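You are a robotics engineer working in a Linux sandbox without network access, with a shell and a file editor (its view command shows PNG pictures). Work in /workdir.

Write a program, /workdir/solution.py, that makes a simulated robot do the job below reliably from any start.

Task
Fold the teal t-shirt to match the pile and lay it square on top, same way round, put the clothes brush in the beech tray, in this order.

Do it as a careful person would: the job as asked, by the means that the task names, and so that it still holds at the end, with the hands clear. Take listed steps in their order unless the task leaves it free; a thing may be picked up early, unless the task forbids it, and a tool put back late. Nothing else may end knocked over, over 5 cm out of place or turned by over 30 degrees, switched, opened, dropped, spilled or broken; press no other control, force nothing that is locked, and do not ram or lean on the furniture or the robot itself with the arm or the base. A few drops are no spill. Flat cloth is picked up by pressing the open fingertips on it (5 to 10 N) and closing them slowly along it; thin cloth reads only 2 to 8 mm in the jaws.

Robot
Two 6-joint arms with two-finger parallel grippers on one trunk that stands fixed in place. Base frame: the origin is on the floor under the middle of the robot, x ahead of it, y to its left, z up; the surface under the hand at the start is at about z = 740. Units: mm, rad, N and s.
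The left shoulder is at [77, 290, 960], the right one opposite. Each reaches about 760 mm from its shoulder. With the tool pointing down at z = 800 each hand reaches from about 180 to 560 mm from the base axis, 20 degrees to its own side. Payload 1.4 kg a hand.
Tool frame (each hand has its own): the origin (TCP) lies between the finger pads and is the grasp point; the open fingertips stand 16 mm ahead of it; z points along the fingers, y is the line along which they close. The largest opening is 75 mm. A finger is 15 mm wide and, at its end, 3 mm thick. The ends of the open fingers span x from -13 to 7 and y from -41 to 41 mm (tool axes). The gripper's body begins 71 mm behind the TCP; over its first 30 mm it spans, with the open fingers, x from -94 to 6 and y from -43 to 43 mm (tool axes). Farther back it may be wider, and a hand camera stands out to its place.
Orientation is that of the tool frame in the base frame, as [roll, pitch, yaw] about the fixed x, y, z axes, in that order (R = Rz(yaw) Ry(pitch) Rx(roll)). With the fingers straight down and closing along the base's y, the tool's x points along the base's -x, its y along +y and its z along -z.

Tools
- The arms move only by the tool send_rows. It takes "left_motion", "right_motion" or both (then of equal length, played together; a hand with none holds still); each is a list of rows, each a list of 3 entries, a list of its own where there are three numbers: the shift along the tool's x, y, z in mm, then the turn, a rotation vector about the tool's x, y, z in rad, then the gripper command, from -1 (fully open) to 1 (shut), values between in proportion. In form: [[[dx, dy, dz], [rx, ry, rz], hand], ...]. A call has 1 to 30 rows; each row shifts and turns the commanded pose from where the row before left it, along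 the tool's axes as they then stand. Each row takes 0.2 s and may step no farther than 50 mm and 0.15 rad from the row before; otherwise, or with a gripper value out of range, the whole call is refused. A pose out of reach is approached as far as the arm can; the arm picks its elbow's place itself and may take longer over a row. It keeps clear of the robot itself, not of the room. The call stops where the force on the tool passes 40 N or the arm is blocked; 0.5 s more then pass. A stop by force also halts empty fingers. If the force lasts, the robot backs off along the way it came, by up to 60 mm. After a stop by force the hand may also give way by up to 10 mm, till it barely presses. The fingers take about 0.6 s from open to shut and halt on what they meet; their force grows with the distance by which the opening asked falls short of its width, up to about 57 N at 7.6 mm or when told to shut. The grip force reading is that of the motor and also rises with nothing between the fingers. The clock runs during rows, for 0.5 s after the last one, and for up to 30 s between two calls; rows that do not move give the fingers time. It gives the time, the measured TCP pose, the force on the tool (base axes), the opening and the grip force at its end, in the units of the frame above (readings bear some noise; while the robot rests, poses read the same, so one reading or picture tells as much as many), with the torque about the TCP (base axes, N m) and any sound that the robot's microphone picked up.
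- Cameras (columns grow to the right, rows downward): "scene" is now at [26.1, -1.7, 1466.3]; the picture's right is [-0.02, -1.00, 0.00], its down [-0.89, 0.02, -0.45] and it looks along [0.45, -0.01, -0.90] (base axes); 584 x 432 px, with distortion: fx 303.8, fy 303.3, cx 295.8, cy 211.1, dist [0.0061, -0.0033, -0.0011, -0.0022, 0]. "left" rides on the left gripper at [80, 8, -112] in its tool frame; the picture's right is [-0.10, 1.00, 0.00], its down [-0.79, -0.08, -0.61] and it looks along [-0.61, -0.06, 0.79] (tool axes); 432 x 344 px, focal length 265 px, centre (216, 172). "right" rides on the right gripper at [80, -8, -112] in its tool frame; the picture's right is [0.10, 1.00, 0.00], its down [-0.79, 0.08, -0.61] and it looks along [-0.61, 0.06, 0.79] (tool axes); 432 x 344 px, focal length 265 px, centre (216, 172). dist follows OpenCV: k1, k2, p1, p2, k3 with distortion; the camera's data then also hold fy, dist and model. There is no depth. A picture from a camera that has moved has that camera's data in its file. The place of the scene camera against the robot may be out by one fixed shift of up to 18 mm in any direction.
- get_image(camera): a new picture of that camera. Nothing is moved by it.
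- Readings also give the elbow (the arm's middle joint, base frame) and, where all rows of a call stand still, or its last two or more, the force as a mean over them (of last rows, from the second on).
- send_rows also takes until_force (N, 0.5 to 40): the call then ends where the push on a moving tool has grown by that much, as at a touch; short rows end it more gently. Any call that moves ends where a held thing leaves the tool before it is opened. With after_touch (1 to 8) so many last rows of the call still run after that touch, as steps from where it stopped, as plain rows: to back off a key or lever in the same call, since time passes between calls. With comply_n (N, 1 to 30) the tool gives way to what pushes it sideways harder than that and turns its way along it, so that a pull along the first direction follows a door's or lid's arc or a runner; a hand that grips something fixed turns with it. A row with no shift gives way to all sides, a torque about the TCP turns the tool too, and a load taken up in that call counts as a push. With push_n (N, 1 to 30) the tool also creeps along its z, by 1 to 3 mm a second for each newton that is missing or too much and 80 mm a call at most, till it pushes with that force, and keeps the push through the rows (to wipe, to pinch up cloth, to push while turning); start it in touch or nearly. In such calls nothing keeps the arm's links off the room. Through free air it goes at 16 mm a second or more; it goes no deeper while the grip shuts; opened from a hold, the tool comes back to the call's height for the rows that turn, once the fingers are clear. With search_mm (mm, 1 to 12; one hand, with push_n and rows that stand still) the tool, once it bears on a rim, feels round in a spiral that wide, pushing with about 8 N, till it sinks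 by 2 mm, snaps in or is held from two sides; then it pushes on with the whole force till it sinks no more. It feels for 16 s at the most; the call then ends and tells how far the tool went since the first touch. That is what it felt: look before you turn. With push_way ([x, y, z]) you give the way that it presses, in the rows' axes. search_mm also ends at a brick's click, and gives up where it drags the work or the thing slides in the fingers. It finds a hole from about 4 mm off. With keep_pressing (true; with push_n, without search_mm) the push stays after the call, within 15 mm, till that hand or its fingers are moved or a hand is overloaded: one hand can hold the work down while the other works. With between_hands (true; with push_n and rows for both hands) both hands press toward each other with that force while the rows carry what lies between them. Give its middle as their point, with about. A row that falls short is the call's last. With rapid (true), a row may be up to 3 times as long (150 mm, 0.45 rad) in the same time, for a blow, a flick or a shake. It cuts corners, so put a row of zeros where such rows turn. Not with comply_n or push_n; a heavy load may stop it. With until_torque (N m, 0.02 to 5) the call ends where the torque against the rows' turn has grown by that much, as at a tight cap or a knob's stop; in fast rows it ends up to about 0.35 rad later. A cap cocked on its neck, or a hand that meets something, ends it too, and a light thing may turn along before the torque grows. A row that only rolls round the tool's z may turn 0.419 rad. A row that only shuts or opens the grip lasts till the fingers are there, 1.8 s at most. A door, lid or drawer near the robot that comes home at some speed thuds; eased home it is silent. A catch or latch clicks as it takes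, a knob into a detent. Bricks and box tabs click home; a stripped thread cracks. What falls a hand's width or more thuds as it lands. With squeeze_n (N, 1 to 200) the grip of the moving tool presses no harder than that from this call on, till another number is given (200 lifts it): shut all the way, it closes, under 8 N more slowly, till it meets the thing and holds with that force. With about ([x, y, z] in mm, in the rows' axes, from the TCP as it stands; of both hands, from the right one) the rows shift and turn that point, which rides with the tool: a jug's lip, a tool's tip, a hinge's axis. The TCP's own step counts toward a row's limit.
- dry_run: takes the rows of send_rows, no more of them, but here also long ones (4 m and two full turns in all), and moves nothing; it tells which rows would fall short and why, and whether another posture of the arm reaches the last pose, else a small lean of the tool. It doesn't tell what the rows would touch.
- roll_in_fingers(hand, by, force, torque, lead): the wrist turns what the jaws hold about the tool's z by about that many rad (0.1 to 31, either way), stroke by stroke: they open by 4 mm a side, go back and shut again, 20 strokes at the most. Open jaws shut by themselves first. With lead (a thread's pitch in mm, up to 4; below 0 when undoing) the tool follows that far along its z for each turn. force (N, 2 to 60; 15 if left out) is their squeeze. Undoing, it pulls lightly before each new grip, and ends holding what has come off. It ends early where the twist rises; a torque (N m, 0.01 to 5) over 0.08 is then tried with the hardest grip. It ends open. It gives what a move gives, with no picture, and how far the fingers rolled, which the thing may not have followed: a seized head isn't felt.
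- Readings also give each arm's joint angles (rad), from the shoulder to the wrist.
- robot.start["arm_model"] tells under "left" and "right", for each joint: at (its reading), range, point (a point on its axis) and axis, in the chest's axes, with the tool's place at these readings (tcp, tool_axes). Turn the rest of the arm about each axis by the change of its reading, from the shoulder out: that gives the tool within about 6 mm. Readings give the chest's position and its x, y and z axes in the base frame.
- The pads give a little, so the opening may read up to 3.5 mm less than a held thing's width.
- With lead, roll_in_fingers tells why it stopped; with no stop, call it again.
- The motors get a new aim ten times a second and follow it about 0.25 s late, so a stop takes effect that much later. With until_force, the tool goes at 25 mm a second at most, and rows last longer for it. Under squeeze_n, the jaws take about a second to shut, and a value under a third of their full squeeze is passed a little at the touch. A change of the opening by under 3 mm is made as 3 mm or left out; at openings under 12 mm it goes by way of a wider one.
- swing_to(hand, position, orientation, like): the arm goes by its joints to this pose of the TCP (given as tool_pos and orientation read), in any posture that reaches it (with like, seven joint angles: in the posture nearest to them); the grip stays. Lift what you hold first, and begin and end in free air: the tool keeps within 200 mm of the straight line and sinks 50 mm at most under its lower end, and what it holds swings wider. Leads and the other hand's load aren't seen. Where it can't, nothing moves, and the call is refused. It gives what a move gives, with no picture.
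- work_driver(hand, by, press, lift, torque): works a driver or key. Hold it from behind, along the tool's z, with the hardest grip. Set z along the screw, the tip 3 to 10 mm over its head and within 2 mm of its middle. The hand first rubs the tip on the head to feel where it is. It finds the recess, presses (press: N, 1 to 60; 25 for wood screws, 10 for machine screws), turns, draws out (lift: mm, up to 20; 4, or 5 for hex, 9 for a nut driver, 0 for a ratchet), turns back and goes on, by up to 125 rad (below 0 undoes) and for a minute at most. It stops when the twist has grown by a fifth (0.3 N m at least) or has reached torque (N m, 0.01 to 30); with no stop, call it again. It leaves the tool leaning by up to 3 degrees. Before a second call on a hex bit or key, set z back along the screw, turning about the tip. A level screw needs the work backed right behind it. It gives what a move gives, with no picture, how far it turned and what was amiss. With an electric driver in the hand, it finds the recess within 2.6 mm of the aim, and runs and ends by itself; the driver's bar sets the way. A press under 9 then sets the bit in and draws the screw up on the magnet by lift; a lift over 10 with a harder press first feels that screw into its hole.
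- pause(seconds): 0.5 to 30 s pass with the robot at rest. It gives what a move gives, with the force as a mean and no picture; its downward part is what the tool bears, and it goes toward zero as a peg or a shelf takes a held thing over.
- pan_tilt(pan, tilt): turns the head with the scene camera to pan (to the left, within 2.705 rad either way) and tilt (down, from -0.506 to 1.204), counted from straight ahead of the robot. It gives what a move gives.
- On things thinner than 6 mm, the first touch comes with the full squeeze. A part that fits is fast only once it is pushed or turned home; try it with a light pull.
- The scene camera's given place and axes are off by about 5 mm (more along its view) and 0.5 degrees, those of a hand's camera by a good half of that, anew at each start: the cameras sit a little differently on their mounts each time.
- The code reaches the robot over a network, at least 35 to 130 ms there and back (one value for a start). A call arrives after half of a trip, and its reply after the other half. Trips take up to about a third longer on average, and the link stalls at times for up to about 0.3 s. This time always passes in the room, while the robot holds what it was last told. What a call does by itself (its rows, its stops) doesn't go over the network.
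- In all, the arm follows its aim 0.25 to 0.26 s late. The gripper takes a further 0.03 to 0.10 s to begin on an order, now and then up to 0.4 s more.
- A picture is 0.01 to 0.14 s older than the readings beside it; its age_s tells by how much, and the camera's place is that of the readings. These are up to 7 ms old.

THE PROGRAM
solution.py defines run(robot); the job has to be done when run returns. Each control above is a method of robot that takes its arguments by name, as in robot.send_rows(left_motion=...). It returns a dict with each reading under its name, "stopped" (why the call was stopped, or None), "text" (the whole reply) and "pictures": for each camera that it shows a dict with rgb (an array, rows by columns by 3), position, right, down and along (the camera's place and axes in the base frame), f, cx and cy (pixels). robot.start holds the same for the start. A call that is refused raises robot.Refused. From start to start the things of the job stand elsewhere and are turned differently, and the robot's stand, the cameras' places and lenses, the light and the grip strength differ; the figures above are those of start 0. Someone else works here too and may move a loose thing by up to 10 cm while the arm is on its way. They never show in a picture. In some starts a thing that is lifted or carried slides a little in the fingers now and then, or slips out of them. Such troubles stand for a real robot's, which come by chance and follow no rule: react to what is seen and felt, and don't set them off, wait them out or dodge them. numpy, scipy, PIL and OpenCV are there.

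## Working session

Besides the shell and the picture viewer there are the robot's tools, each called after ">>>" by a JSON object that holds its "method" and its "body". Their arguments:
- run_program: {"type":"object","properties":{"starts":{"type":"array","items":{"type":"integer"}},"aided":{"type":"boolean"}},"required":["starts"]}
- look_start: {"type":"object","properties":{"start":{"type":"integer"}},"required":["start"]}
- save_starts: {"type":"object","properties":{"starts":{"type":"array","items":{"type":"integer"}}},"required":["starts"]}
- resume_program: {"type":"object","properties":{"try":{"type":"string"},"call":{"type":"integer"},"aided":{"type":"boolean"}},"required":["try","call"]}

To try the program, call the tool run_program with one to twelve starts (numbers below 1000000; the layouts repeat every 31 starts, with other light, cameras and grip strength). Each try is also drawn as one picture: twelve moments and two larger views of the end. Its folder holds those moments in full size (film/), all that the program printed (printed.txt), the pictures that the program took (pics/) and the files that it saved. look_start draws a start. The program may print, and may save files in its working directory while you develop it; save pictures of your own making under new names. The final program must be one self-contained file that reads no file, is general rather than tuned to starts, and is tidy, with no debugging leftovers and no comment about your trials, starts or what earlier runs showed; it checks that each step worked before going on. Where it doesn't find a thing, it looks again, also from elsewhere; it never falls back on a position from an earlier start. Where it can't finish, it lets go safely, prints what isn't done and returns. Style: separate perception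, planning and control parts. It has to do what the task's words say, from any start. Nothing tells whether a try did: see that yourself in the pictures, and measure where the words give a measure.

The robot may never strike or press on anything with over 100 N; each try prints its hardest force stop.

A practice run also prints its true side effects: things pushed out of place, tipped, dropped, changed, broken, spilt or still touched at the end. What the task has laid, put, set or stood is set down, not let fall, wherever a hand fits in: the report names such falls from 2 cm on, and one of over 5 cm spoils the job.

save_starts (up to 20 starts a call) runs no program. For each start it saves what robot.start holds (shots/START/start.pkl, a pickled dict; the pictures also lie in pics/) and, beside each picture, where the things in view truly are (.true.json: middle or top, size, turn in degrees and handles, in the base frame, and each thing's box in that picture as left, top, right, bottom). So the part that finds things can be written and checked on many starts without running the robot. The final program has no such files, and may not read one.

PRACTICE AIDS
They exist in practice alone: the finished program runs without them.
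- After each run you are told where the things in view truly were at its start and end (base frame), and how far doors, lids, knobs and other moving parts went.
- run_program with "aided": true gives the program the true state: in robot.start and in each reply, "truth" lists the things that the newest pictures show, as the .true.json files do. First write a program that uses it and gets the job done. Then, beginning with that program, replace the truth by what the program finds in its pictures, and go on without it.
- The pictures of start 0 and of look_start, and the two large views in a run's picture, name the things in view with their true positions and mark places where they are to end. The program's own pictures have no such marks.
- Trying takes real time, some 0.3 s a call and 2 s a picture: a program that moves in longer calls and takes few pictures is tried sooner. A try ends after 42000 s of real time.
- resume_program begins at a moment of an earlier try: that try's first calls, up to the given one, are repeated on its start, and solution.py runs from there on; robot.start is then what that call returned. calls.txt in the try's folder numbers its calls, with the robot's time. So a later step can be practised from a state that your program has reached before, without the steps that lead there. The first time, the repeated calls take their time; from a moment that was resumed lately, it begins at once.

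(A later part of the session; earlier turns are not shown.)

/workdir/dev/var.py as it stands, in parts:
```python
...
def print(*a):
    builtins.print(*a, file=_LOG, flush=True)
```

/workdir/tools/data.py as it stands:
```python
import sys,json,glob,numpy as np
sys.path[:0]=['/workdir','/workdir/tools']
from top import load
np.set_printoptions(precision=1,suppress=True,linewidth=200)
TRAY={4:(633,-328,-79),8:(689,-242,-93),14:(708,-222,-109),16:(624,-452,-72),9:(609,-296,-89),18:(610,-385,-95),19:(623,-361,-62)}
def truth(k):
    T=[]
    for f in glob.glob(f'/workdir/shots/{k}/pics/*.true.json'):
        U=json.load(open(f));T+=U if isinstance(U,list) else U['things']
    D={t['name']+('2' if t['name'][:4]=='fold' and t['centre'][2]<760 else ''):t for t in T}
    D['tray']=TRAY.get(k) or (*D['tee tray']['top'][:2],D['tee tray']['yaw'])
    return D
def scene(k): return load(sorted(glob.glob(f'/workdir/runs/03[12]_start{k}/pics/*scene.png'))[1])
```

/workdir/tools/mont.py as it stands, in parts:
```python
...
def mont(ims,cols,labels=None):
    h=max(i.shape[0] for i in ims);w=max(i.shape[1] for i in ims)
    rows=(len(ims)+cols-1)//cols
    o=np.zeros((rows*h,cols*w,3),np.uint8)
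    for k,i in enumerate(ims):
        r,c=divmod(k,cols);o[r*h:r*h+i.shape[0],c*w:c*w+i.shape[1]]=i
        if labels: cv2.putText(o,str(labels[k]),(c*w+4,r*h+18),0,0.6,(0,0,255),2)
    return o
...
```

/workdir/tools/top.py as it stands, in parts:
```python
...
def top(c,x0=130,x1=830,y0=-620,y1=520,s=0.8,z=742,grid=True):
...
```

```bash
cd /workdir && cat src/c_kin.py src/e_ctl.py
```

```text
# ---------------------------------------------------------------------------------------------
# Planning: the arms' geometry
# ---------------------------------------------------------------------------------------------

FINGERTIP = np.array([-3.0, 0.0, 16.0])
WRIST = np.array([-44.0, 0.0, -166.3])
UPPER_ARM, FOREARM, WRIST_LINK, SHOULDER_Z = 264.0, 252.2, 74.0, 960.0
JOINT_GIVE = np.array([1.0, 1.0, 0.6, 5.0, 4.6, 4.6]) / 80e3  # rad per N mm
JOINT_LAG = np.array([3.5, 12.0, 7.0, 5.0]) / 1000  # rad by which friction holds the first four joints back
JOINT_SAG = np.array([0.0, 3.0, -3.0, 2.0]) / 1000
# Spheres round a hand, in tool axes (x, y, z, radius): camera, body, wrist.
HAND_HULL = np.array([[90, 0, -125, 24], [0, 40, -77, 7], [0, -40, -77, 7], [-92, 41, -78, 8], [-92, -41, -78, 8],
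                      [-72, 0, -92, 24], [35, 0, -115, 16], [-44, 0, -125, 36], [-44, 0, -178, 40]], float)


def arm_base(hand):
    return np.array([60.0, 300.0 * SIDE[hand]])


def tool_axes(yaw=0.0, lean=0.0, toward=None):
    """Fingers down, closing square to the heading yaw, their tips leaning toward a heading (yaw if left out)."""
    upright = turn(UP * math.radians(yaw)) @ np.diag([-1.0, 1.0, -1.0])
    hinge = at(way((yaw if toward is None else toward) - 90), 0)
    return turn(hinge * math.radians(lean)) @ upright


class Arm:
    """An arm's posture for a given place of its fingertips and given tool axes (joint angles in rad)."""

    def __init__(self, hand, tip, axes):
        self.tip, self.axes = tip, axes
        self.tcp = tip - axes @ FINGERTIP
        self.wrist = self.tcp + axes @ WRIST
        self.base = at(arm_base(hand), SHOULDER_Z)
        ahead = at(unit((self.wrist - self.base)[:2]), 0)
        self.hinge = np.array([-ahead[1], ahead[0], 0.0])
        pitch = math.atan2(axes[:, 2] @ ahead, axes[2, 2]) % (2 * math.pi)
        self.cuff = self.wrist - WRIST_LINK * (ahead * math.sin(pitch) + UP * math.cos(pitch))
        self.shoulder = self.base + 20.0 * ahead
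        span = self.cuff - self.shoulder
        self.stretch = norm(span)
        bend = math.acos(min(1, max(-1, (self.stretch ** 2 - UPPER_ARM ** 2 - FOREARM ** 2) / (2 * UPPER_ARM * FOREARM))))
        self.lift = math.atan2(span @ ahead, span[2]) - math.atan2(FOREARM * math.sin(bend), UPPER_ARM + FOREARM * math.cos(bend))
        self.bend = bend + 0.24
        self.nod = pitch - self.lift - self.bend
        self.sway = math.asin(min(1, max(-1, axes[:, 2] @ self.hinge)))
        unrolled = ahead * math.cos(pitch) - UP * math.sin(pitch)
        self.roll = math.atan2(-unrolled @ axes[:, 1], unrolled @ axes[:, 0])
        self.elbow = self.shoulder + UPPER_ARM * (ahead * math.sin(self.lift) + UP * math.cos(self.lift))
        self.wrist_motor = self.wrist - 66.0 * unrolled
        self.hull = self.tcp + HAND_HULL[:, :3] @ axes.T
        self.main_joints = np.array([math.atan2(ahead[1], ahead[0]), self.lift, self.bend, self.nod])

    def strain(self, floor=TABLE_Z):
        """By how much each joint limit, and the room to the floor and to the robot's plate, is overstepped."""
        joints = [(self.stretch - 510) / 150, self.lift - 2.0, self.bend - 2.85, abs(self.nod) - 1.48,
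                  abs(self.sway) - 1.3, abs(self.roll) - 2.0]
        outside = self.hull.copy()
        outside[:, 1] = np.abs(outside[:, 1])
        outside -= PLATE_CORNER
        to_plate = np.linalg.norm(np.maximum(outside, 0), axis=1) + np.minimum(outside.max(1), 0)
        radii = HAND_HULL[:, 3]
        return np.maximum(np.concatenate([joints, (floor + 5 + radii - self.hull[:, 2]) / 120, (radii + 24 - to_plate) / 120]), 0)

    def spheres(self):
        links = [self.shoulder + t * (self.elbow - self.shoulder) for t in (0, 0.25, 0.5, 0.75)]
        links += [self.elbow + t * (self.cuff - self.elbow) for t in (0, 0.25, 0.5, 0.75, 1)]
        fingers = [self.tcp, self.tcp + self.axes @ np.array([-16.0, 0.0, -32.0])]
        radii = [52, 52, 52, 52, 66, 34, 34, 34, 53, 37, 16, 30]
        return np.vstack([self.hull, links, self.wrist_motor, fingers]), np.concatenate([HAND_HULL[:, 3], radii])

    def gaps_to(self, other):
        (a, radii_a), (b, radii_b) = self.spheres(), other.spheres()
        return (np.linalg.norm(a[:, None] - b, axis=2) - radii_b).min(1) - radii_a

    def jacobian(self):
        """For each joint, the shift and the turn of the fingertips that it makes per rad."""
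        pivots = np.array([self.base, self.shoulder, self.elbow, self.cuff, self.wrist, self.wrist])
        hinges = np.array([UP, self.hinge, self.hinge, self.hinge, unit(np.cross(self.hinge, self.wrist - self.cuff)), self.axes[:, 2]])
        return np.hstack([np.cross(hinges, self.tip - pivots), hinges])

    def nudged(self, angles):
        """The pose that results when the first joints are turned on by small angles."""
        change = angles @ self.jacobian()[:len(angles)]
        return self.tip + change[:3], turn(change[3:]) @ self.axes

    def braced(self, force):
        """The pose to ask for so that the soft joints hold this one against a force on the fingertips."""
        return self.nudged(-JOINT_GIVE * (self.jacobian()[:, :3] @ force))


def settle(tips, wishes, free=None, floor=TABLE_Z, other=None, level=False):
    """The tool axes nearest to the wished ones that the arms can take up, and the strain that is left.

    Turning about the direction free costs less. other is the posture of an arm that holds still.
    With level, a hand's two fingertips stay at the same height.
    """
    hands = list(tips)
    tips = {h: at(tips[h], max(tips[h][2], floor)) for h in hands}
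    weight = np.eye(3) if free is None else np.eye(3) - 0.6 * np.outer(free, free)

    def strains(turns):
        arms = [Arm(h, tips[h], turn(r) @ wishes[h]) for h, r in zip(hands, turns.reshape(-1, 3))]
        parts = [arm.strain(floor) for arm in arms]
        parts += [[level * arm.axes[2, 1]] for arm in arms]
        arms += [other] if other else []
        if len(arms) == 2:
            parts.append(np.maximum(25 - arms[0].gaps_to(arms[1]), 0) / 200)
        return np.concatenate(parts)

    def costs(turns):
        return np.concatenate([(turns.reshape(-1, 3) @ weight).ravel(), 15 * strains(turns)])

    def lean_out(h):
        hinge = at(way(heading(tips[h][:2] - arm_base(h)) - 90), 0)
        return min((hinge * a for a in np.arange(-0.4, 1.9, 0.1)),
                   key=lambda r: math.hypot(norm(r), 15 * norm(Arm(h, tips[h], turn(r) @ wishes[h]).strain(floor))))

    turns = np.zeros(3 * len(hands))
    if np.abs(strains(turns)).max() > 0.01:
        first = np.concatenate([lean_out(h) for h in hands])
        turns = first + least_squares(lambda r: costs(first + r), turns, bounds=(-0.7, 0.7), x_scale=0.1, max_nfev=40, ftol=1e-3).x
    return {h: turn(r) @ wishes[h] for h, r in zip(hands, turns.reshape(-1, 3))}, np.abs(strains(turns)).max()


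@dataclass
class Stop:
    """A point on the hands' way: fingertip places, wished tool axes and openings, each by hand.

    What is left out stays as it was. The way there is made in steps of at most pace mm, in rows rows at least.
    loads are the forces (N) that the fingertips are to bear there.
    """
    tips: dict
    axes: dict = field(default_factory=dict)
    opening: float = None
    pace: float = 30.0
    rows: int = 1
    free: np.ndarray = None
    floor: float = TABLE_Z
    loads: dict = field(default_factory=dict)


# ---------------------------------------------------------------------------------------------
# Control: moving the arms
# ---------------------------------------------------------------------------------------------

FULL_OPENING = 75.0


class Hands:
    """Plays ways on the robot and keeps track of what each hand was last told."""

    def __init__(self, robot):
        self.robot = robot
        self.reply = robot.start
        self.squeeze = 50.0
        self.told = {h: self.pose(h) for h in HANDS}
        self.aim, self.sent = dict(self.told), dict(self.told)
        self.drag = {h: np.zeros(4) for h in HANDS}
        self.jaws = {h: 0.0 if self.grip_force(h) > 5 else min(self.opening(h), FULL_OPENING) for h in HANDS}

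    def pose(self, hand):
        axes = Rotation.from_euler("xyz", self.reply[hand + "_orientation"]).as_matrix()
        return np.array(self.reply[hand + "_tool_pos"], float) + axes @ FINGERTIP, axes

    def tip(self, hand):
        return self.pose(hand)[0]

    def opening(self, hand):
        return self.reply[hand + "_opening"]

    def grip_force(self, hand):
        return self.reply[hand + "_grasp_force"]

    def move(self, *stops):
        """Takes the hands through the stops."""
        hands = [h for h in HANDS if any(h in stop.tips for stop in stops)]
        course = [{h: (*self.told[h], self.jaws[h]) for h in hands}]
        for stop in stops:
            course += self.leg(course[-1], stop)
        course, setbacks = course[1:], 0
        while course:
            size = math.ceil(len(course) / math.ceil(len(course) / 30))
            part, course = course[:size], course[size:]
            if not self.send(part):
                setbacks += 1
                course = self.rejoin(part, course, setbacks)

    def leg(self, start, stop):
        """The poses, row by row, that lead from start to a stop."""
        other = next((Arm(h, *self.aim[h]) for h in HANDS if h not in stop.tips), None)
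        wishes = {h: stop.axes.get(h, self.aim[h][1]) for h in stop.tips}
        axes, self.strain = settle(stop.tips, wishes, stop.free, stop.floor, other)
        end = dict(start)
        for h, tip in stop.tips.items():
            self.aim[h] = (np.array(tip, float), axes[h])
            opening = stop.opening[h] if isinstance(stop.opening, dict) else stop.opening
            end[h] = (*Arm(h, *self.aim[h]).braced(stop.loads.get(h, np.zeros(3))), start[h][2] if opening is None else opening)
        poses = [start]
        for pose in self.between(start, end, min(stop.pace, 41), stop.rows):
            if min(pose[h][0][2] for h in stop.tips) > stop.floor + 8:
                eased, _ = settle({h: pose[h][0] for h in stop.tips}, {h: pose[h][1] for h in stop.tips}, stop.free, stop.floor, other)
                pose.update({h: (pose[h][0], eased[h], pose[h][2]) for h in eased})
            poses += self.between(poses[-1], pose, 42, 1, 0.13)
        return poses[1:]

    @staticmethod
    def between(start, end, pace, rows, turn_pace=0.12):
        turns = {h: rotvec_of(start[h][1].T @ end[h][1]) for h in start}
        for h in start:
            travel = norm(end[h][0] - start[h][0]) + 17 * norm(turns[h])
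            rows = max(rows, math.ceil(travel / pace), math.ceil(norm(turns[h]) / turn_pace))
        return [{h: (start[h][0] + t * (end[h][0] - start[h][0]), start[h][1] @ turn(t * turns[h]),
                     start[h][2] + t * (end[h][2] - start[h][2])) for h in start} for t in np.arange(1, rows + 1) / rows]

    def send(self, poses):
        """One call of rows. Tells whether they were all played in full."""
        motion = {}
        for h in poses[0]:
            rows = []
            for *wanted, self.jaws[h] in (pose[h] for pose in poses):
                (last_tip, last_axes), (tip, axes) = self.sent[h], self.lead(h, *wanted)
                shift = last_axes.T @ (tip - axes @ FINGERTIP - last_tip) + FINGERTIP
                grip = float(np.clip(1 - 2 * self.jaws[h] / FULL_OPENING, -1, 1))
                rows.append([shift.tolist(), rotvec_of(last_axes.T @ axes).tolist(), grip])
                self.told[h], self.sent[h] = wanted, (tip, axes)
            motion[h + "_motion"] = rows
        self.reply = self.robot.send_rows(squeeze_n=self.squeeze, **motion)
        short = [h for h in poses[0] if self.reply["stopped"] or h + " hand out of reach" in self.reply["text"]]
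        for h in short:
            self.told[h] = self.sent[h] = self.pose(h)
            self.drag[h] = np.zeros(4)
        return not short

    def lead(self, hand, tip, axes):
        """The pose to send for a wanted one: ahead of it by what friction holds the moving joints back."""
        arm = Arm(hand, tip, axes)
        moved = arm.main_joints - Arm(hand, *self.told[hand]).main_joints
        self.drag[hand] = np.clip(self.drag[hand] + np.clip(moved / 0.012, -0.5, 0.5), -1, 1)
        return arm.nudged((JOINT_LAG * self.drag[hand] - JOINT_SAG))

    def rejoin(self, part, rest, setbacks):
        """After a call that fell short: the poses that lead from where the hands are on along their way."""
        here = {h: (*self.told[h], self.jaws[h]) for h in part[0]}
        gaps = [max(norm(here[h][0] - pose[h][0]) for h in here) for pose in part]
        if setbacks > 3 or min(gaps) > 60 or "blocked" in (self.reply["stopped"] or ""):
            self.aim.update({h: self.pose(h) for h in here})
            raise Trouble("an arm could not follow its way")
        if self.reply["stopped"]:
            rest = part[min(int(np.argmin(gaps)) + 1, len(part) - 1):] + rest
        return self.between(here, rest[0], 30, 1) + rest[1:] if rest else []

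    def pinch(self, places, axes, opening, top=TABLE_Z, clear=18.0, press=6.0):
        """Presses the open fingertips on the cloth at the places and closes them along it."""
        places = {h: places[h] + axes[h][:2, 0] * np.clip(30 * axes[h][2, 0], -7, 7) for h in places}

        def over(height, offsets=None):
            return {h: at(places[h] + (offsets[h] if offsets else 0), top + height) for h in places}

        self.move(Stop(over(clear + 45), axes, opening, pace=48), Stop(over(clear), axes, pace=18))
        trim = {h: np.clip(0.6 * (places[h] - self.tip(h)[:2]), -6, 6) for h in places}
        firm, light = ({h: part * press * UP for h in places} for part in (1.0, 0.8))
        self.move(Stop(over(4, trim), axes, pace=6), Stop(over(3, trim), axes, pace=8, loads=light),
                  Stop(over(-1, trim), axes, 15, rows=math.ceil((opening - 15) / 6), loads=firm),
                  Stop(over(0, trim), axes, 0, loads=firm), Stop(over(3, trim), axes, rows=3, loads=light))
```

```bash
cd /workdir && cat dev/log.py dev/g1.py dev/g2.py dev/g3.py dev/g4.py dev/g5.py
```

```text
import time, builtins, os
_LOG = open("log.txt", "w") if os.getcwd() != "/workdir" else None
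VARIANT_F = {303.8: 0, 285.2: 1, 287.4: 2, 233.2: 3, 235.1: 4, 303.0: 5, 262.6: 6, 267.3: 7, 288.2: 8, 285.3: 9, 263.4: 10, 294.4: 11}
_T0 = time.time()
_N = [0]
TRUTH = {}


def log(*a):
    builtins.print(*a, file=_LOG, flush=True)


def variant(robot):
    f = robot.start["pictures"]["scene"]["f"] if "scene" in robot.start.get("pictures", {}) else robot.get_image(camera="scene")["pictures"]["scene"]["f"]
    return VARIANT_F.get(f, 0)


def _send(self, poses, old=Hands.send):
    import traceback
    ok = old(self, poses)
    _N[0] += 1
    L = self.reply
    tag = ">".join(f.name for f in traceback.extract_stack()[-4:-1] if f.name not in ("move", "run", "<module>"))
    log(f"#{_N[0]} {tag} t={L['time_s']} wall={time.time()-_T0:.0f}", L['stopped'] or "")
    for h in poses[0]:
        p, R = self.pose(h)
        log(f"    {h[0]} tip={p.round()} err={np.round(p-poses[-1][h][0])} rot={np.degrees(norm(rotvec_of(R @ poses[-1][h][1].T))):.0f} z={R[:,2].round(2)} y={R[:,1].round(2)} F={np.round(L[h+'_ft_force'])} op={L[h+'_opening']} gf={L[h+'_grasp_force']:.0f}")
    extra = [l for l in L["text"].split("\n") if not l.startswith(("time_s", "left_", "right_", "left joints", "right joints", "chest", "head", "stops so far"))]
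    if extra:
        log("   TEXT", extra)
    return ok


def _leg(self, start, stop, old=Hands.leg):
    out = old(self, start, stop)
    if self.strain > 0.03:
        log("   !! strain", round(self.strain, 2), {h: np.round(p).tolist() for h, p in stop.tips.items()})
    return out


Hands.send, Hands.leg = _send, _leg


def pic(c, cam="scene", tag=""):
    r = c.robot.get_image(camera=cam)
    _N[0] += 1
    T = r.get("truth", [])
    log(f"#{_N[0]} pic {cam} {tag}")
    for t in T if isinstance(T, list) else T.get("things", []):
        TRUTH[t["name"] + ("2" if t["name"].startswith("folded") and t["centre"][2] < 760 else "")] = t
        if t["name"].startswith("folded") and cam == "scene":
            log("   truth pile", t["centre"], t["yaw"] + 90)
        if t["name"] == "teal t-shirt" and cam == "scene":
            I = lambda v: np.array(v).astype(int).tolist()
            log("   truth c", I(t["centre"]), "own", I(t["own_corners"]), "neck", I(t["neck"]), "top", t["top_z"], "open", t["lies_open"], "cor", I(np.array(t["corners"])[:, :2]))
    return r["pictures"][cam]


def park(c):
    up = {h: np.array([max(c.aim[h][0][0], 270), c.aim[h][0][1], max(c.aim[h][0][2], 870)]) for h in HANDS}
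    c.move(Stop(up, pace=45), Stop(dict(left=at((320, 400), 930), right=at((320, -380), 930)), dict(left=tool_axes(20), right=tool_axes(-15)), pace=48))


def bar(mid, th, L, z):
    e = way(th) * L / 2
    return {"left": at(np.array(mid) + e, z), "right": at(np.array(mid) - e, z)}


def level(hand, xy, yaw, lean=0):
    return settle({hand: at(xy, 742)}, {hand: tool_axes(yaw, lean)}, at(way(yaw + 90), 0), level=True)[0]


def japan(c, hem, th, zrev=925, L=432, back=165, taper=0):
    p = np.array([222., 119])
    c.pinch({"right": p}, level("right", p, 5), 38)
    c.move(Stop({"right": at((240, 115), 775)}, pace=15), Stop({"right": at((265, 95), 790)}, {"right": tool_axes(15, 35, 80)}))
    p = np.array([559., 92])
    c.pinch({"left": p}, level("left", p, 0), 38)
    mid, d = hem + way(th) * L / 2, way(th - 90)
    A = lambda l, r: dict(left=l, right=r)
    K = lambda s, z, a, **k: Stop(bar(mid + s * d, th, L, z), A(tool_axes(th - 5, a, th - 90), tool_axes(th + 5, a, th - 90)), free=at(way(th), 0), **k)
    c.move(Stop({"left": at(p, 800)}, pace=20),
           Stop(bar((425, 90), 15, 360, 840), A(tool_axes(15, 15, 0), tool_axes(25, 30, 60))),
           Stop(bar((420, 110), 42, 405, 940), A(tool_axes(40, 20, 0), tool_axes(45, 20, 30))),
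           Stop(bar((np.array([420, 110]) + mid + 65 * d) / 2, (42 + th) / 2 + 4, L - 4, 1060), A(tool_axes(th / 2 + 20, 35, 0), tool_axes(th / 2 + 35, 30, 0))),
           K(back - 100, 1140, 45), K(back - 160, 1150, 45, pace=15))
    sr = back + 15 + 1011 - zrev
    c.move(K(back - 135, 1110, 42, pace=15), K(back + 15, 1011, 35, pace=22), K(sr, zrev, 35, pace=22))
    c.move(K(sr / 2, (zrev + 755) / 2 + 15, 30, pace=20), K(25, 772, 20, pace=20), K(0, 752, 20, pace=10))
    c.move(K(-3, 758, 20, opening=30, rows=3), K(-25, 778, 15, pace=10), K(-20, 830, 5))
    park(c)
    global FAKE
    FAKE = [at(hem + a * way(th) + b * d, 742) for a in (-18, 445) for b in (0, 210)]
    pic(c, tag="strip")




from scipy.interpolate import PchipInterpolator
PILE = np.array([306., -395])


def curve(K, keys, step=22, **k):
    keys = np.array(keys, float)
    s = np.r_[0, np.cumsum(np.linalg.norm(np.diff(keys, axis=0) * [1, 1, 1, 2], axis=1))]
    return [K(*p, pace=49, **k) for p in PchipInterpolator(s, keys)(np.linspace(0, s[-1], int(s[-1] / step) + 2)[1:])]


def away(c):
    c.move(Stop(dict(left=at((320, 400), 930), right=at((300, -480), 960)), dict(left=tool_axes(20), right=tool_axes(-35)), pace=48))


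def grab(c, mid, th, span, opening=46, press=7, taut=2, top=744):
    P = {h: p[:2] for h, p in bar(mid, th + 90, span, 0).items()}
    R0, bad = settle({k: at(P[k], 745) for k in P}, dict(left=tool_axes(th - 90, 10), right=tool_axes(th - 75, 10)), at(way(th), 0), level=True)
    c.pinch(P, R0, opening, top=top, clear=26, press=press)
    a, b = c.tip("left")[:2], c.tip("right")[:2]
    L = norm(a - b) + taut

    def K(x, y, z, phi, L=L, **k):
        Z = turn(UP * math.radians(phi - th))
        return Stop(bar((x, y), phi + 90, L, z), {h: Z @ R0[h] for h in HANDS}, free=at(way(phi - 90), 0), **k)

    return K, (a + b) / 2, L


def rect(th):
    Q = np.array(TRUTH["teal t-shirt"]["corners"])[:, :2]
    u, d = way(th), way(th - 90)
    Q = Q[np.argsort(Q @ u)]
    return [q[np.argsort(q @ d)] for q in (Q[:2], Q[2:])]


def brush_away(c):
    B = lambda xy, z, o=None, **k: Stop({"left": at(xy, z)}, {"left": tool_axes(24)}, o, **k)
    c.move(B((303, 333), 820, 75), B((303, 333), 752, pace=15))
    try:
        c.move(B((303, 333), 752, 0), B((303, 333), 752, rows=5), B((303, 333), 765, pace=15), B((260, 560), 765), B((260, 560), 752, pace=12))
    except Trouble:
        pass
    p = c.tip("left")[:2]
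    c.move(B(p, 755, 75), B(p, 850), B((320, 400), 930))


def brush_away(c):
    B = lambda xy, z, o=None, **k: Stop({"left": at(xy, z)}, {"left": tool_axes(24)}, o, **k)
    c.move(B((303, 333), 820, 75), B((303, 333), 752, pace=15))
    try:
        c.move(B((303, 333), 752, 0), B((303, 333), 752, rows=5), B((303, 333), 765, pace=15), B((260, 560), 765), B((260, 560), 752, pace=12))
    except Trouble:
        pass
    p = c.tip("left")[:2]
    c.move(B(p, 755, 75), B(p, 850), B((320, 400), 930))


def slay(c, E, th, zrev=905, L=270):
    P = dict(left=np.array([537., 118]), right=np.array([508., -83]))
    R0, _ = settle({k: at(P[k], 742) for k in P}, dict(left=tool_axes(-5), right=tool_axes(-5)), at(way(90), 0), level=True)
    c.pinch(P, R0, 38)
    u = way(th)
    K = lambda s, z, a=0, t=th, L=L, **k: Stop(bar(E - s * u, t + 90, L, z), {h: tool_axes(t, a) for h in HANDS}, free=at(way(t + 90), 0), **k)
    m = (P["left"] + P["right"]) / 2
    M = lambda xy, z, t, L, a, **k: Stop(bar(xy, t + 90, L, z), {h: tool_axes(t, a) for h in HANDS}, free=at(way(t + 90), 0), **k)
    sr = 1158 - zrev
    c.move(Stop({h: at(P[h], 790) for h in P}, pace=20), M(m + (-20, 10), 880, 0, L - 25, 15), M((m + E) / 2, 1040, th / 2, L, 30), K(-55, 1195, 45), K(-55, 1195, 45, rows=3))
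    c.move(K(-45, 1165, 42, pace=15), K(110, 1030, 20, pace=24), K(sr, zrev, 0, pace=22))
    c.move(K(sr / 2, (zrev + 755) / 2 + 15, 0, pace=20), K(25, 772, 5, pace=20), K(0, 752, 10, pace=10))
    c.move(K(-3, 758, 10, opening=30, rows=3), K(-20, 778, 10, pace=10), K(-20, 830, 10))
    park(c)
    global FAKE
    FAKE = [at(E + a * u + b * way(th + 90), 742) for a in (-190, 30) for b in (-180, 180)]
    pic(c, tag="half")


def push(c, a, b, yaw=0):
    side = np.sign(b[1] - a[1])
    n = way(yaw + 90 * side)
    S = lambda xy, z, lean, **k: Stop({"right": at(xy, z)}, {"right": tool_axes(yaw - 90 * side, lean, yaw + 90 * side)}, 75, **k)
    l0, l1 = (-14, 0) if side > 0 else (10, 10)
    c.move(S(a - 150 * n, 870, l0, pace=48), S(a - 150 * n, 775, l0, pace=30), S(a - 150 * n, 752, l0, pace=8))
    c.move(S(a - 115 * n, 751, l1, pace=10), S(a - 60 * n, 751, 10, pace=12), S(b - 116 * n, 751, 10, pace=16))
    c.move(S(b - 145 * n, 755, 10, pace=15), S(b - 150 * n, 880, 5, pace=40))


def wrap_on(c, E, th, pile, opening=40, press=6, inset=16, v=103, zrev=925, top=781, back=168):
    u, d = way(th), way(th + 90)
    a, b = rect(th)
    sf = np.clip((E - a[0]) @ u - 3, 165, 215)
    log("NOTE fold at", round(sf))
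    P = dict(left=E + (28 - inset) * u + v * d, right=E - (sf - 17) * u + v * d)
    R0, _ = settle({k: at(P[k], 742) for k in P}, dict(left=tool_axes(th), right=tool_axes(th + 5)), at(d, 0), level=True)
    c.pinch(P, R0, opening, top=743, clear=26, press=press)
    p, q = c.tip("left")[:2], c.tip("right")[:2]
    m, L = (p + q) / 2, norm(p - q) + 3
    mid = pile + (-122 + 17 + L / 2, 103)
    dz = top - 740
    M = lambda xy, z, t, a, **k: Stop(bar(xy, t, L, z), {h: tool_axes(t, a, t - 90) for h in HANDS}, free=at(way(t + 90), 0), **k)
    K = lambda s, z, a, **k: M(mid - (0, s), z + dz, 0, a, floor=top, **k)
    c.move(M(m, 790, th, 5, pace=15), M(m - 60 * d, 920, th, 15), M((m + mid) / 2 + (20, 0), 1080, th / 2, 20), K(back - 220, 1140, 20), K(back - 170, 1150, 20, pace=15))
    pic(c, tag="hang")
    sr = back + 15 + 1011 - zrev
    c.move(K(back - 135, 1110, 25, pace=15), K(back + 15, 1011, 30, pace=22), K(sr, zrev, 35, pace=22))
    c.move(K(sr / 2, (zrev + 755) / 2 + 20, 30, pace=20), K(25, 780, 20, pace=20), K(0, 760, 20, pace=10))
    c.move(K(-3, 765, 20, opening=30, rows=3), K(-25, 788, 15, pace=10), K(-30, 850, 5))
    c.move(Stop(dict(left=at((420, 150), 930)), dict(left=tool_axes(0)), pace=48))
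    c.move(Stop(dict(left=at((320, 400), 930), right=at((300, -480), 960)), dict(left=tool_axes(20), right=tool_axes(-35)), pace=48))
    pic(c, tag="laid")


def japan(c, hem, th, W=210, taper=0, L=432):
    """hem: middle of the hem edge, th: heading of the strip's axis"""
    p = np.array([222., 119 - taper / 2])
    c.pinch({"right": p}, level("right", p, 5), 38)
    c.move(Stop({"right": at(p + (18, -4), 775)}, pace=15), Stop({"right": at(p + (43, -24), 790)}, {"right": tool_axes(15, 35, 80)}))
    p = np.array([559., 92 + (W - 210) / 2])
    c.pinch({"left": p}, level("left", p, 0), 38)
    u, d = way(th), way(th - 90)
    end = dict(left=hem + (18 + L) * u - (W / 2 - 3) * d, right=hem + 18 * u - ((W - taper) / 2 - 3) * d)
    w = dict(left=W - 210, right=W - taper - 210)
    mid = (end["left"] + end["right"]) / 2
    A = lambda l, r: dict(left=l, right=r)
    K = lambda s, z, a, f=1, **k: Stop({h: at(end[h] + (s + f * w[h]) * d, z + f * w[h]) for h in HANDS}, A(tool_axes(th - 5, a, th - 90), tool_axes(th + 5, a, th - 90)), free=at(u, 0), **k)
    c.move(Stop({"left": at(p, 800)}, pace=20),
           Stop(bar((425, 90), 15, 360, 840), A(tool_axes(15, 15, 0), tool_axes(25, 30, 60))),
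           Stop(bar((420, 110), 42, 405, 940), A(tool_axes(40, 20, 0), tool_axes(45, 20, 30))),
           Stop(bar((np.array([420, 110]) + mid + 65 * d) / 2, (42 + th) / 2 + 4, L - 4, 1060), A(tool_axes(th / 2 + 20, 35, 0), tool_axes(th / 2 + 35, 30, 0))),
           K(72, 1140, 45, 0.5), K(12, 1150, 45, 0.5, pace=15))
    c.move(K(37, 1110, 42, 0.7, pace=15), K(187, 1011, 35, pace=22), K(273, 925, 35, pace=22))
    c.move(K(136, 855, 30, 0.5, pace=20), K(25, 772, 20, 0, pace=20), K(0, 752, 20, 0, pace=10))
    c.move(K(-3, 758, 20, 0, opening=30, rows=3), K(-15, 780, 10, 0, pace=10), K(-5, 830, 0, 0))
    park(c)
    global FAKE
    FAKE = [at(hem + a * u + b * d, 742) for a in (0, 455) for b in (-105, 105)]
    pic(c, tag="strip")


def flip(c, th, goal, H, uf=220, inset=16, top=781):
    a, b = rect(th)
    th0, th = th, heading(b.mean(0) - a.mean(0))
    u = way(th)
    W = (norm(a[1] - a[0]) + norm(b[1] - b[0])) / 2
    log("NOTE strip", round(th, 1), a.mean(0), round(norm(a[1] - a[0])), round(norm(b[1] - b[0])))
    K, m, L = grab(c, a.mean(0) + uf * u, th, W - 2 * inset, opening=42)
    D = goal - m
    F = lambda t, h: (*(m + t * D), 740 + h, th + t * (th0 - th))
    e = top - 740
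    c.move(K(*F(0.01, 25), pace=10), *curve(K, [F(0.01, 25), F(0.2, 0.8 * H), F(0.5, H), F(0.78, max(0.8 * H, e + 32)), F(1, e + 22)], 20))
    c.move(K(*F(1, e + 24), opening=32, rows=3, floor=top), K(*F(1.012, e + 55), L=L + 20, pace=10), K(*F(0.96, e + 95), L=L + 40))
    park(c)
    pic(c, tag="laid")


from dataclasses import replace


def skim(c, *groups):
    trim = {h: 0.0 for h in HANDS}
    for stops in groups:
        c.move(*[replace(s, tips={h: p + trim[h] * UP for h, p in s.tips.items()}) for s in stops])
        for h, p in stops[-1].tips.items():
            trim[h] = float(np.clip(trim[h] + 0.7 * (p[2] - c.tip(h)[2]), -10, 8))
            log("   A", h[0], (c.tip(h) - p).round())


def on(pose, p):
    return np.array(pose[:2]) + p[0] * way(pose[2]) + p[1] * way(pose[2] + 90)


def glide(a, b, step=12):
    a, b = np.array(a, float), np.array(b, float)
    n = int(norm((b - a) * [1, 1, 2.4]) / step) + 1
    Q = [a + t * (b - a) for t in np.arange(1, n + 1) / n]
    return np.array_split(Q, math.ceil(n / 5))


def push(c, a, b, face, e=0, lean=10, first_lean=None, force=2.4, gap=40):
    """face: heading of the push in the pile's axes"""
    n = way(face)
    p = -n * (117 if face % 180 == 0 else 102) + e * way(face - 90)

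    def S(pose, gap, z, lean, f=0, **k):
        d = pose[2] + face
        return Stop({"right": at(on(pose, p - (gap + 10) * n), z)}, {"right": tool_axes(wrap(d + 177), lean, d)}, 75, loads={"right": -f * at(way(d), 0)}, floor=745, **k)

    l0 = lean if first_lean is None else first_lean
    z = 749
    skim(c, [S(a, gap, 860, l0, pace=48), S(a, gap, 780, l0, pace=30), S(a, gap, z + 2, l0, pace=8)],
         [S(a, 3, z, min(lean, l0 + 16), pace=10), S(a, 0, z, min(lean, l0 + 16), force, pace=8)],
         *[[S(q, 0, z, min(lean, l0 + 16 + norm(q[:2] - a[:2]) / 5), force) for q in part] for part in glide(a, b)])
    c.move(S(b, 2, z + 1, lean, pace=10), S(b, 30, 758, lean, pace=15), S(b, 40, 860, lean, pace=40))


def twist(c, a, b, force=2):
    p, n = (np.array([117, 70]), way(180)) if b[2] > a[2] else (np.array([80, 102]), way(-90))

    def S(pose, gap, z, f=0, **k):
        N = at(way(pose[2] + heading(n)), 0)
        W = dict(left=tool_axes(-75, 25), right=tool_axes(-65, 12, heading(-N)))
        tips = {h: at(on(pose, SIDE[h] * (p - (gap + np.abs(N @ W[h]) @ [7.5, 3, 0]) * n)), z) - 3 * W[h][:, 0] for h in HANDS}
        return Stop(tips, W, 0, floor=745, free=N, loads={h: -SIDE[h] * f * N for h in HANDS}, **k)

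    z = 746
    skim(c, [S(a, 30, 850, pace=48), S(a, 30, 780, pace=30), S(a, 30, z + 2, pace=8)], [S(a, 3, z, pace=8), S(a, 0, z, force / 2, pace=6)],
         *[[S(q, 0, z, force) for q in part] for part in glide(a, b)])
    c.move(S(b, 2, z + 1, pace=8), S(b, 25, 756, pace=10), S(b, 32, 860, pace=35))
    park(c)


def pile_pose(c=None, guess=None, tag=""):
    if c:
        TRUTH["folded teal t-shirt"] = dict(centre=guess[:2], yaw=guess[2] - 90)
        pic(c, tag=tag)
        log("   NOTE aim", np.round(guess))
    t = TRUTH["folded teal t-shirt"]
    return np.array([*t["centre"][:2], wrap(t["yaw"] + 90)])
```

```bash
cd /workdir && cat dev/e19.py dev/e20.py dev/e21.py; cat mk.sh; cat tools/fake.py tools/raw.py tools/lg.sh tools/top.py tools/mont.py
```

```text
def run(robot):
    v = variant(robot)
    log("variant", v)
    c = Hands(robot)
    cx, psi = [(320, 85), (345, 80), (385, 88), (345, 90)][v % 4]
    work, u = np.array([cx, -175., psi]), way(psi)
    near = np.array([*on(work, (-45, 0)), psi])
    try:
        park(c)
        brush_away(c)
        japan(c, work[:2] + 132 * u - 8 * way(psi - 90), psi - 2, 216, 40)
        mid = (315, -220, 25)
        push(c, (*PILE, -2), mid, 90, 35, first_lean=-14)
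        park(c)
        twist(c, pile_pose(c, mid, "pushed"), near)
        p = pile_pose(c, near, "turned")
        a, b = rect(psi)
        go = ((a - p[:2]) @ way(p[2])).min() - 120
        push(c, p, (*on(p, (go, 0)), p[2]), 0)
        park(c)
        p = pile_pose(c, work, "butt")
        flip(c, p[2], p[:2] - 100 * way(p[2]), 125, top=778)
        twist(c, pile_pose(), (310, -190, -2), 2.6)
        p = pile_pose(c, (310, -190, -2), "back")
        push(c, p, (*PILE, -2), -90, lean=18, force=3.2)
        away(c)
        pile_pose(c, (*PILE, -2), "end")
    except Trouble:
        pic(c, tag="abort")


def flip(c, th, goal, H, uf=220, inset=16, top=781):
    a, b = rect(th)
    th0, th = th, heading(b.mean(0) - a.mean(0))
    u = way(th)
    W = (norm(a[1] - a[0]) + norm(b[1] - b[0])) / 2
    K, m, L = grab(c, a.mean(0) + uf * u, th, W - 2 * inset, opening=42)
    D = goal - m
    F = lambda t, h: (*(m + t * D), 740 + h, th + t * (th0 - th))
    e = top - 740
    S = [K(*F(0.01, 25), pace=10), *curve(K, [F(0.01, 25), F(0.2, 100), F(0.5, 140), F(0.72, 152), F(0.9, 118), F(1, e + 22)], 20)]
    for part in (S[:-7], S[-7:-4], S[-4:]):
        c.move(*part)
        pic(c, "scene")
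    c.move(K(*F(1, e + 24), opening=32, rows=3, floor=top), K(*F(1.012, e + 55), L=L + 20, pace=10), K(*F(0.96, e + 95), L=L + 40))
    park(c)
    pic(c, tag="laid")


def run(robot):
    c = Hands(robot)
    p = pile_pose(c, (350, -175, 88), "butt")
    flip(c, p[2], p[:2] - 100 * way(p[2]), 125, top=778)


import pickle
DATA = {}


def park(c):
    up = {h: np.array([max(c.aim[h][0][0], 270), c.aim[h][0][1], max(c.aim[h][0][2], 880)]) for h in HANDS}
    c.move(Stop(up, pace=45), Stop({h: at((330, 350 * SIDE[h]), 1090) for h in HANDS}, {h: tool_axes(10 * SIDE[h], 40) for h in HANDS}, pace=48))


def shot(c, cam, tag):
    DATA[tag] = (pic(c, cam, tag), {h: c.pose(h) for h in HANDS}, dict(TRUTH))


def run(robot):
    c = Hands(robot)
    park(c)
    shot(c, "scene", "scene")
    s = TRUTH["teal t-shirt"]
    o, n = np.array(s["own_corners"])[:, :2], np.array(s["neck"][:2])
    e = unit(o[0] - o[1])
    u = np.array([e[1], -e[0]])
    P = lambda n: np.array(TRUTH[n]["centre"][:2])
    try:
        c.move(Stop(dict(left=at(P("clothes brush"), 830), right=at(P("beech tray"), 850)), dict(left=tool_axes(0), right=tool_axes(0)), 75, pace=48))
        shot(c, "left", "brush")
        shot(c, "right", "tray")
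        shot(c, "scene", "hover")
        park(c)
        p = o[0] - 85 * e + 12 * u
        c.move(Stop(dict(right=at(p + (40, 0), 900)), level("right", p, 5), 38, pace=48), Stop(dict(right=at(p, 785)), level("right", p, 5)))
        shot(c, "right", "hem")
        park(c)
        p = n + 83 * e - 9 * u
        c.move(Stop(dict(left=at(p, 785)), level("left", p, 0), 38, pace=48))
        shot(c, "left", "shoulder")
    except Trouble:
        pass
    pickle.dump(DATA, open("data.pkl", "wb"))
cd /workdir; cat src/[a-y]_*.py dev/log.py "$@" > solution.py; python3 -m py_compile solution.py; date
"""Runs solution.py on a kinematic stand-in, to catch slips of the pen and poses out of reach."""
import sys,pickle,numpy as np,importlib.util
from scipy.spatial.transform import Rotation as Rot
sp=importlib.util.spec_from_file_location('solution','/workdir/solution.py');S=importlib.util.module_from_spec(sp);sys.modules['solution']=S;sp.loader.exec_module(S)
def margin(a): return min((516.2-a.stretch)/100,2.059-a.lift,3.054-a.bend,1.536-abs(a.nod),1.536-abs(a.sway),2.059-abs(a.roll))
class Fake:
    class Refused(Exception):pass
    def __init__(s,k):
        s.start=pickle.load(open(f'/workdir/shots/{k}/start.pkl','rb'));s.d=dict(s.start);s.n=0
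    def send_rows(s,**a):
        s.d=dict(s.d);A={};s.n+=1
        n=len(a.get('left_motion',a.get('right_motion')))
        for h in('left','right'):
            p=np.array(s.d[h+'_tool_pos']);R=Rot.from_euler('xyz',s.d[h+'_orientation']).as_matrix()
            if h+'_motion' not in a: A[h]=[S.Arm(h,p+R@S.FINGERTIP,R)]*n;continue
            rows=a[h+'_motion'];assert len(rows)<=30
            A[h]=[]
            for d,r,g in rows:
                k=3 if a.get('rapid') else 1
                assert np.linalg.norm(d)<=50*k and np.linalg.norm(r)<=.15*k and abs(g)<=1,(d,r,g)
                p=p+R@d;R=R@Rot.from_rotvec(r).as_matrix();A[h].append(S.Arm(h,p+R@S.FINGERTIP,R))
            w=min(A[h],key=margin)
            if margin(w)<0: print('   !! OUT OF REACH call',S._N[0]+1,h,round(margin(w),2),w.tip.round(),np.round([w.stretch,w.bend,w.nod,w.sway,w.roll],2))
            w=max(A[h],key=lambda a:a.strain(700)[6:].max());b=w.strain(700)[6:].max()*120
            if b>8: print('   !! PLATE call',S._N[0]+1,h,round(b),w.tip.round())
            s.d[h+'_tool_pos']=p;s.d[h+'_orientation']=Rot.from_matrix(R).as_euler('xyz');s.d[h+'_opening']=max(3,(1-g)*37.5);s.d[h+'_grasp_force']=57*(g>.99)
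        g=[l.gaps_to(r).min() for l,r in zip(A['left'],A['right'])];i=int(np.argmin(g))
        if g[i]<15: print('   !! GAP call',S._N[0]+1,round(g[i]),A['left'][i].tip.round(),A['right'][i].tip.round())
        s.d['time_s']=round(s.d['time_s']+.2*n+.6,1)
        return s.d
    def get_image(s,camera): return dict(s.d,truth=[dict(name="teal t-shirt",centre=[400,0,745],own_corners=[[675,200,742]]*4,neck=[380,20,745],top_z=0,lies_open=0,corners=getattr(S,'FAKE',[[470,275,742],[470,-195,742],[255,-195,742],[255,275,742]]))])
    def pan_tilt(s,**k): return s.d
    def pause(s,**k): return s.d
if __name__=='__main__':
    for k in sys.argv[1:]: S.run(Fake(int(k)))
"""raw.py RUN tag:x0,x1,y0,y1[,z] ... : rectified crops of the scene pictures logged with these tags, one row per tag"""
import sys,glob,re,cv2,numpy as np
sys.path.insert(0,'/workdir/tools')
from top import *
import argparse
a=argparse.ArgumentParser();a.add_argument('run');a.add_argument('t',nargs='+');a.add_argument('-k',type=int,nargs='*');a.add_argument('-w',type=int,default=320);a.add_argument('-c',type=int,default=0);a=a.parse_args()
D=[d for d in sorted(glob.glob(f'/workdir/runs/{a.run}_*'),key=lambda d:[int(x) for x in re.findall(r'\d+',d)]) if not a.k or int(re.findall(r'\d+',d)[1]) in a.k]
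rows=[]
for t in a.t:
    tag,b=t.split(':');b=[float(x) for x in b.split(',')];ims=[];lab=[]
    for d in D:
        tags=[(l.split()+[''])[3] for l in open(d+'/log.txt') if re.match(r'#\d+ pic scene',l)]
        F=sorted(glob.glob(d+'/pics/*scene.png'))[-len(tags):]
        I=[i for i,x in enumerate(tags) if x==tag] or [-1]
        ims.append(top(load(F[I[-1]]),*b[:4],a.w/(b[3]-b[2]),(b+[748])[4]));lab.append(re.findall(r'\d+',d)[1]+' '+tags[I[-1]])
    rows.append(mont(ims,a.c or len(D),lab))
w=min(r.shape[1] for r in rows)
cv2.imwrite('/workdir/v/a.png',np.vstack([r[:,:w] for r in rows]))
#!/bin/sh
# lg.sh RUNDIR [pattern] : compact log
grep -v "truth c" $1/log.txt | sed -e 's/ y=\[[^]]*\]//; s/ gf=.*//; s/ wall=[0-9]*//; s/\. / /g; s/\.\]/]/g; s/  */ /g' | awk '/^#/{printf "\n"} {printf "%s", $0}' | grep -v ">park" | grep -E "${2:-.}" | cut -c1-260
import sys,cv2,json,numpy as np
sys.path.insert(0,'/workdir/tools')
from mont import mont
def load(f):
    c=json.load(open(f[:-4]+'.json'));c['rgb']=cv2.imread(f)[:,:,::-1].copy()
    for k in ('position','right','down','along'): c[k]=np.array(c[k],float)
    return c
def proj(c,P):
    d=P-c['position'];z=d@c['along'];x=d@c['right']/z;y=d@c['down']/z
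    k1,k2,p1,p2,k3=c.get('dist',[0]*5);r=x*x+y*y;g=1+k1*r+k2*r*r+k3*r**3
    return c['f']*(x*g+2*p1*x*y+p2*(r+2*x*x))+c['cx'],c.get('fy',c['f'])*(y*g+p1*(r+2*y*y)+2*p2*x*y)+c['cy']
def top(c,x0=130,x1=830,y0=-620,y1=520,s=0.8,z=742,grid=True):
    X,Y=np.meshgrid(np.arange(x1,x0,-1/s),np.arange(y1,y0,-1/s),indexing='ij')
    u,v=proj(c,np.stack([X,Y,X*0+z],-1))
    o=cv2.remap(c['rgb'][:,:,::-1],u.astype('f4'),v.astype('f4'),cv2.INTER_CUBIC)
    o=(255*(o/255.)**0.75).astype('u1')
    if grid:
        for x in range(0,1000,50):
            for y in range(-700,700,50):
                cv2.circle(o,(int((y1-y)*s),int((x1-x)*s)),1 if x%100==0 and y%100==0 else 0,(0,255,255),-1)
        for x in range(0,1000,100): cv2.putText(o,str(x),(0,int((x1-x)*s)+4),0,.38,(0,255,255))
        for y in range(-700,700,100): cv2.putText(o,str(y),(int((y1-y)*s)-12,o.shape[0]-3),0,.38,(0,255,255))
    return o
if __name__=='__main__':
    import argparse,glob
    a=argparse.ArgumentParser();a.add_argument('f',nargs='+');a.add_argument('-c',type=int,default=2);a.add_argument('-s',type=float,default=.7)
    a.add_argument('-b',type=float,nargs=4,default=[130,830,-620,520]);a.add_argument('-z',type=float,default=742);a.add_argument('-o',default='/workdir/v/a.png')
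    a=a.parse_args()
    cv2.imwrite(a.o,mont([top(load(f),*a.b,a.s,a.z) for f in a.f],a.c,[f.split('/')[1][:14]+' '+f.split('/')[-1][:3] for f in a.f]))
import sys,cv2,numpy as np
def mont(ims,cols,labels=None):
    h=max(i.shape[0] for i in ims);w=max(i.shape[1] for i in ims)
    rows=(len(ims)+cols-1)//cols
    o=np.zeros((rows*h,cols*w,3),np.uint8)
    for k,i in enumerate(ims):
        r,c=divmod(k,cols);o[r*h:r*h+i.shape[0],c*w:c*w+i.shape[1]]=i
        if labels: cv2.putText(o,str(labels[k]),(c*w+4,r*h+18),0,0.6,(0,0,255),2)
    return o
if __name__=='__main__':
    out=sys.argv[1];cols=int(sys.argv[2]);s=float(sys.argv[3])
    ims=[cv2.resize(cv2.imread(f),None,fx=s,fy=s,interpolation=cv2.INTER_AREA if s<1 else cv2.INTER_CUBIC) for f in sys.argv[4:]]
    cv2.imwrite(out,mont(ims,cols,[f.split('/')[-1][:-4] if 'shots' not in f else f.split('/')[1] for f in sys.argv[4:]]))
```

View /workdir/start0/pics/000_scene.png

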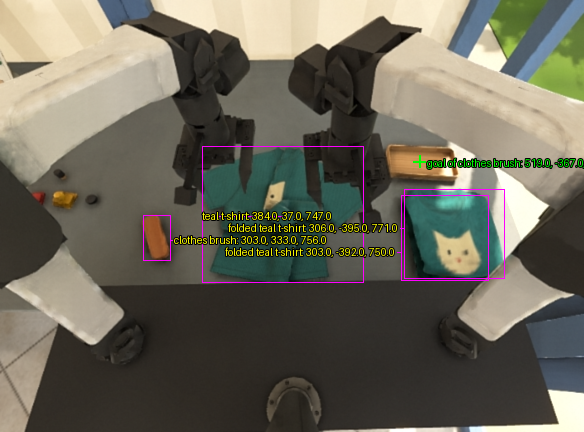

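```bash
cd /workdir && cat > /tmp/m.py <<'E'
import sys; sys.path.insert(0,'/workdir/tools')
from data import *
from top import *
ims=[top(scene(k),130,850,-700,650,0.29,742,False) for k in range(20)]
cv2.imwrite('/workdir/v/a.png',mont(ims,4,list(range(20))))
for k in range(20):
    T=truth(k);s=T['teal t-shirt'];oc=np.array(s['own_corners'])[:,:2];e=oc[0]-oc[1]
    print(k,'hemL',oc[0].round(),'yaw',round(np.degrees(np.arctan2(e[1],e[0]))-90,1),'pile',T['folded teal t-shirt']['centre'][:2],round(T['folded teal t-shirt']['yaw']+90),'tray',T['tray'],'brush',T['clothes brush']['centre'][:2],T['clothes brush']['yaw'])
E
python3 /tmp/m.py
```

```text
0 hemL [220. 198.] yaw -3.6 pile [306.0, -395.0] -1 tray (519.0, -367.0, -95.0) brush [303.0, 333.0] 114.0
1 hemL [274. 217.] yaw -3.6 pile [311.0, -351.0] 5 tray (575.0, -381.0, -78.0) brush [266.0, 273.0] -1.0
2 hemL [260. 229.] yaw -4.4 pile [313.0, -376.0] 3 tray (524.0, -376.0, -88.0) brush [289.0, 319.0] -147.0
3 hemL [337. 222.] yaw -5.0 pile [411.0, -357.0] 1 tray (750.0, -297.0, -105.0) brush [392.0, 383.0] 70.0
4 hemL [286. 257.] yaw -3.6 pile [359.0, -341.0] 0 tray (633, -328, -79) brush [423.0, 406.0] -74.0
5 hemL [270. 249.] yaw -3.6 pile [361.0, -311.0] 1 tray (617.0, -215.0, -110.0) brush [455.0, 420.0] 103.0
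6 hemL [303. 223.] yaw -8.5 pile [310.0, -354.0] -2 tray (619.0, -286.0, -120.0) brush [281.0, 395.0] 95.0
7 hemL [264. 245.] yaw -5.0 pile [307.0, -304.0] 1 tray (550.0, -203.0, -100.0) brush [424.0, 396.0] 6.0
8 hemL [317. 245.] yaw 3.4 pile [357.0, -292.0] -1 tray (689, -242, -93) brush [487.0, 446.0] -88.0
9 hemL [220. 148.] yaw -3.6 pile [312.0, -393.0] 6 tray (609, -296, -89) brush [549.0, 315.0] 99.0
10 hemL [215. 321.] yaw -3.2 pile [312.0, -294.0] 2 tray (531.0, -172.0, -100.0) brush [310.0, 463.0] -21.0
11 hemL [355. 260.] yaw -4.6 pile [411.0, -302.0] -1 tray (664.0, -284.0, -102.0) brush [431.0, 441.0] -138.0
12 hemL [270. 199.] yaw -3.6 pile [361.0, -416.0] 1 tray (625.0, -296.0, -76.0) brush [429.0, 329.0] 33.0
13 hemL [267. 215.] yaw -4.2 pile [361.0, -343.0] 3 tray (651.0, -310.0, -110.0) brush [400.0, 425.0] -41.0
14 hemL [290. 241.] yaw -4.0 pile [361.0, -311.0] 1 tray (708, -222, -109) brush [371.0, 373.0] -37.0
15 hemL [203. 137.] yaw -2.6 pile [301.0, -420.0] 2 tray (617.0, -312.0, -53.0) brush [351.0, 287.0] 56.0
16 hemL [351. 114.] yaw -5.9 pile [357.0, -476.0] 3 tray (624, -452, -72) brush [460.0, 302.0] -80.0
17 hemL [298. 241.] yaw -1.4 pile [356.0, -302.0] 2 tray (601.0, -346.0, -100.0) brush [445.0, 414.0] 134.0
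18 hemL [220. 148.] yaw -3.6 pile [305.0, -397.0] 1 tray (610, -385, -95) brush [454.0, 258.0] 87.0
19 hemL [301.  93.] yaw -4.0 pile [362.0, -475.0] -1 tray (623, -361, -62) brush [366.0, 276.0] -103.0
```

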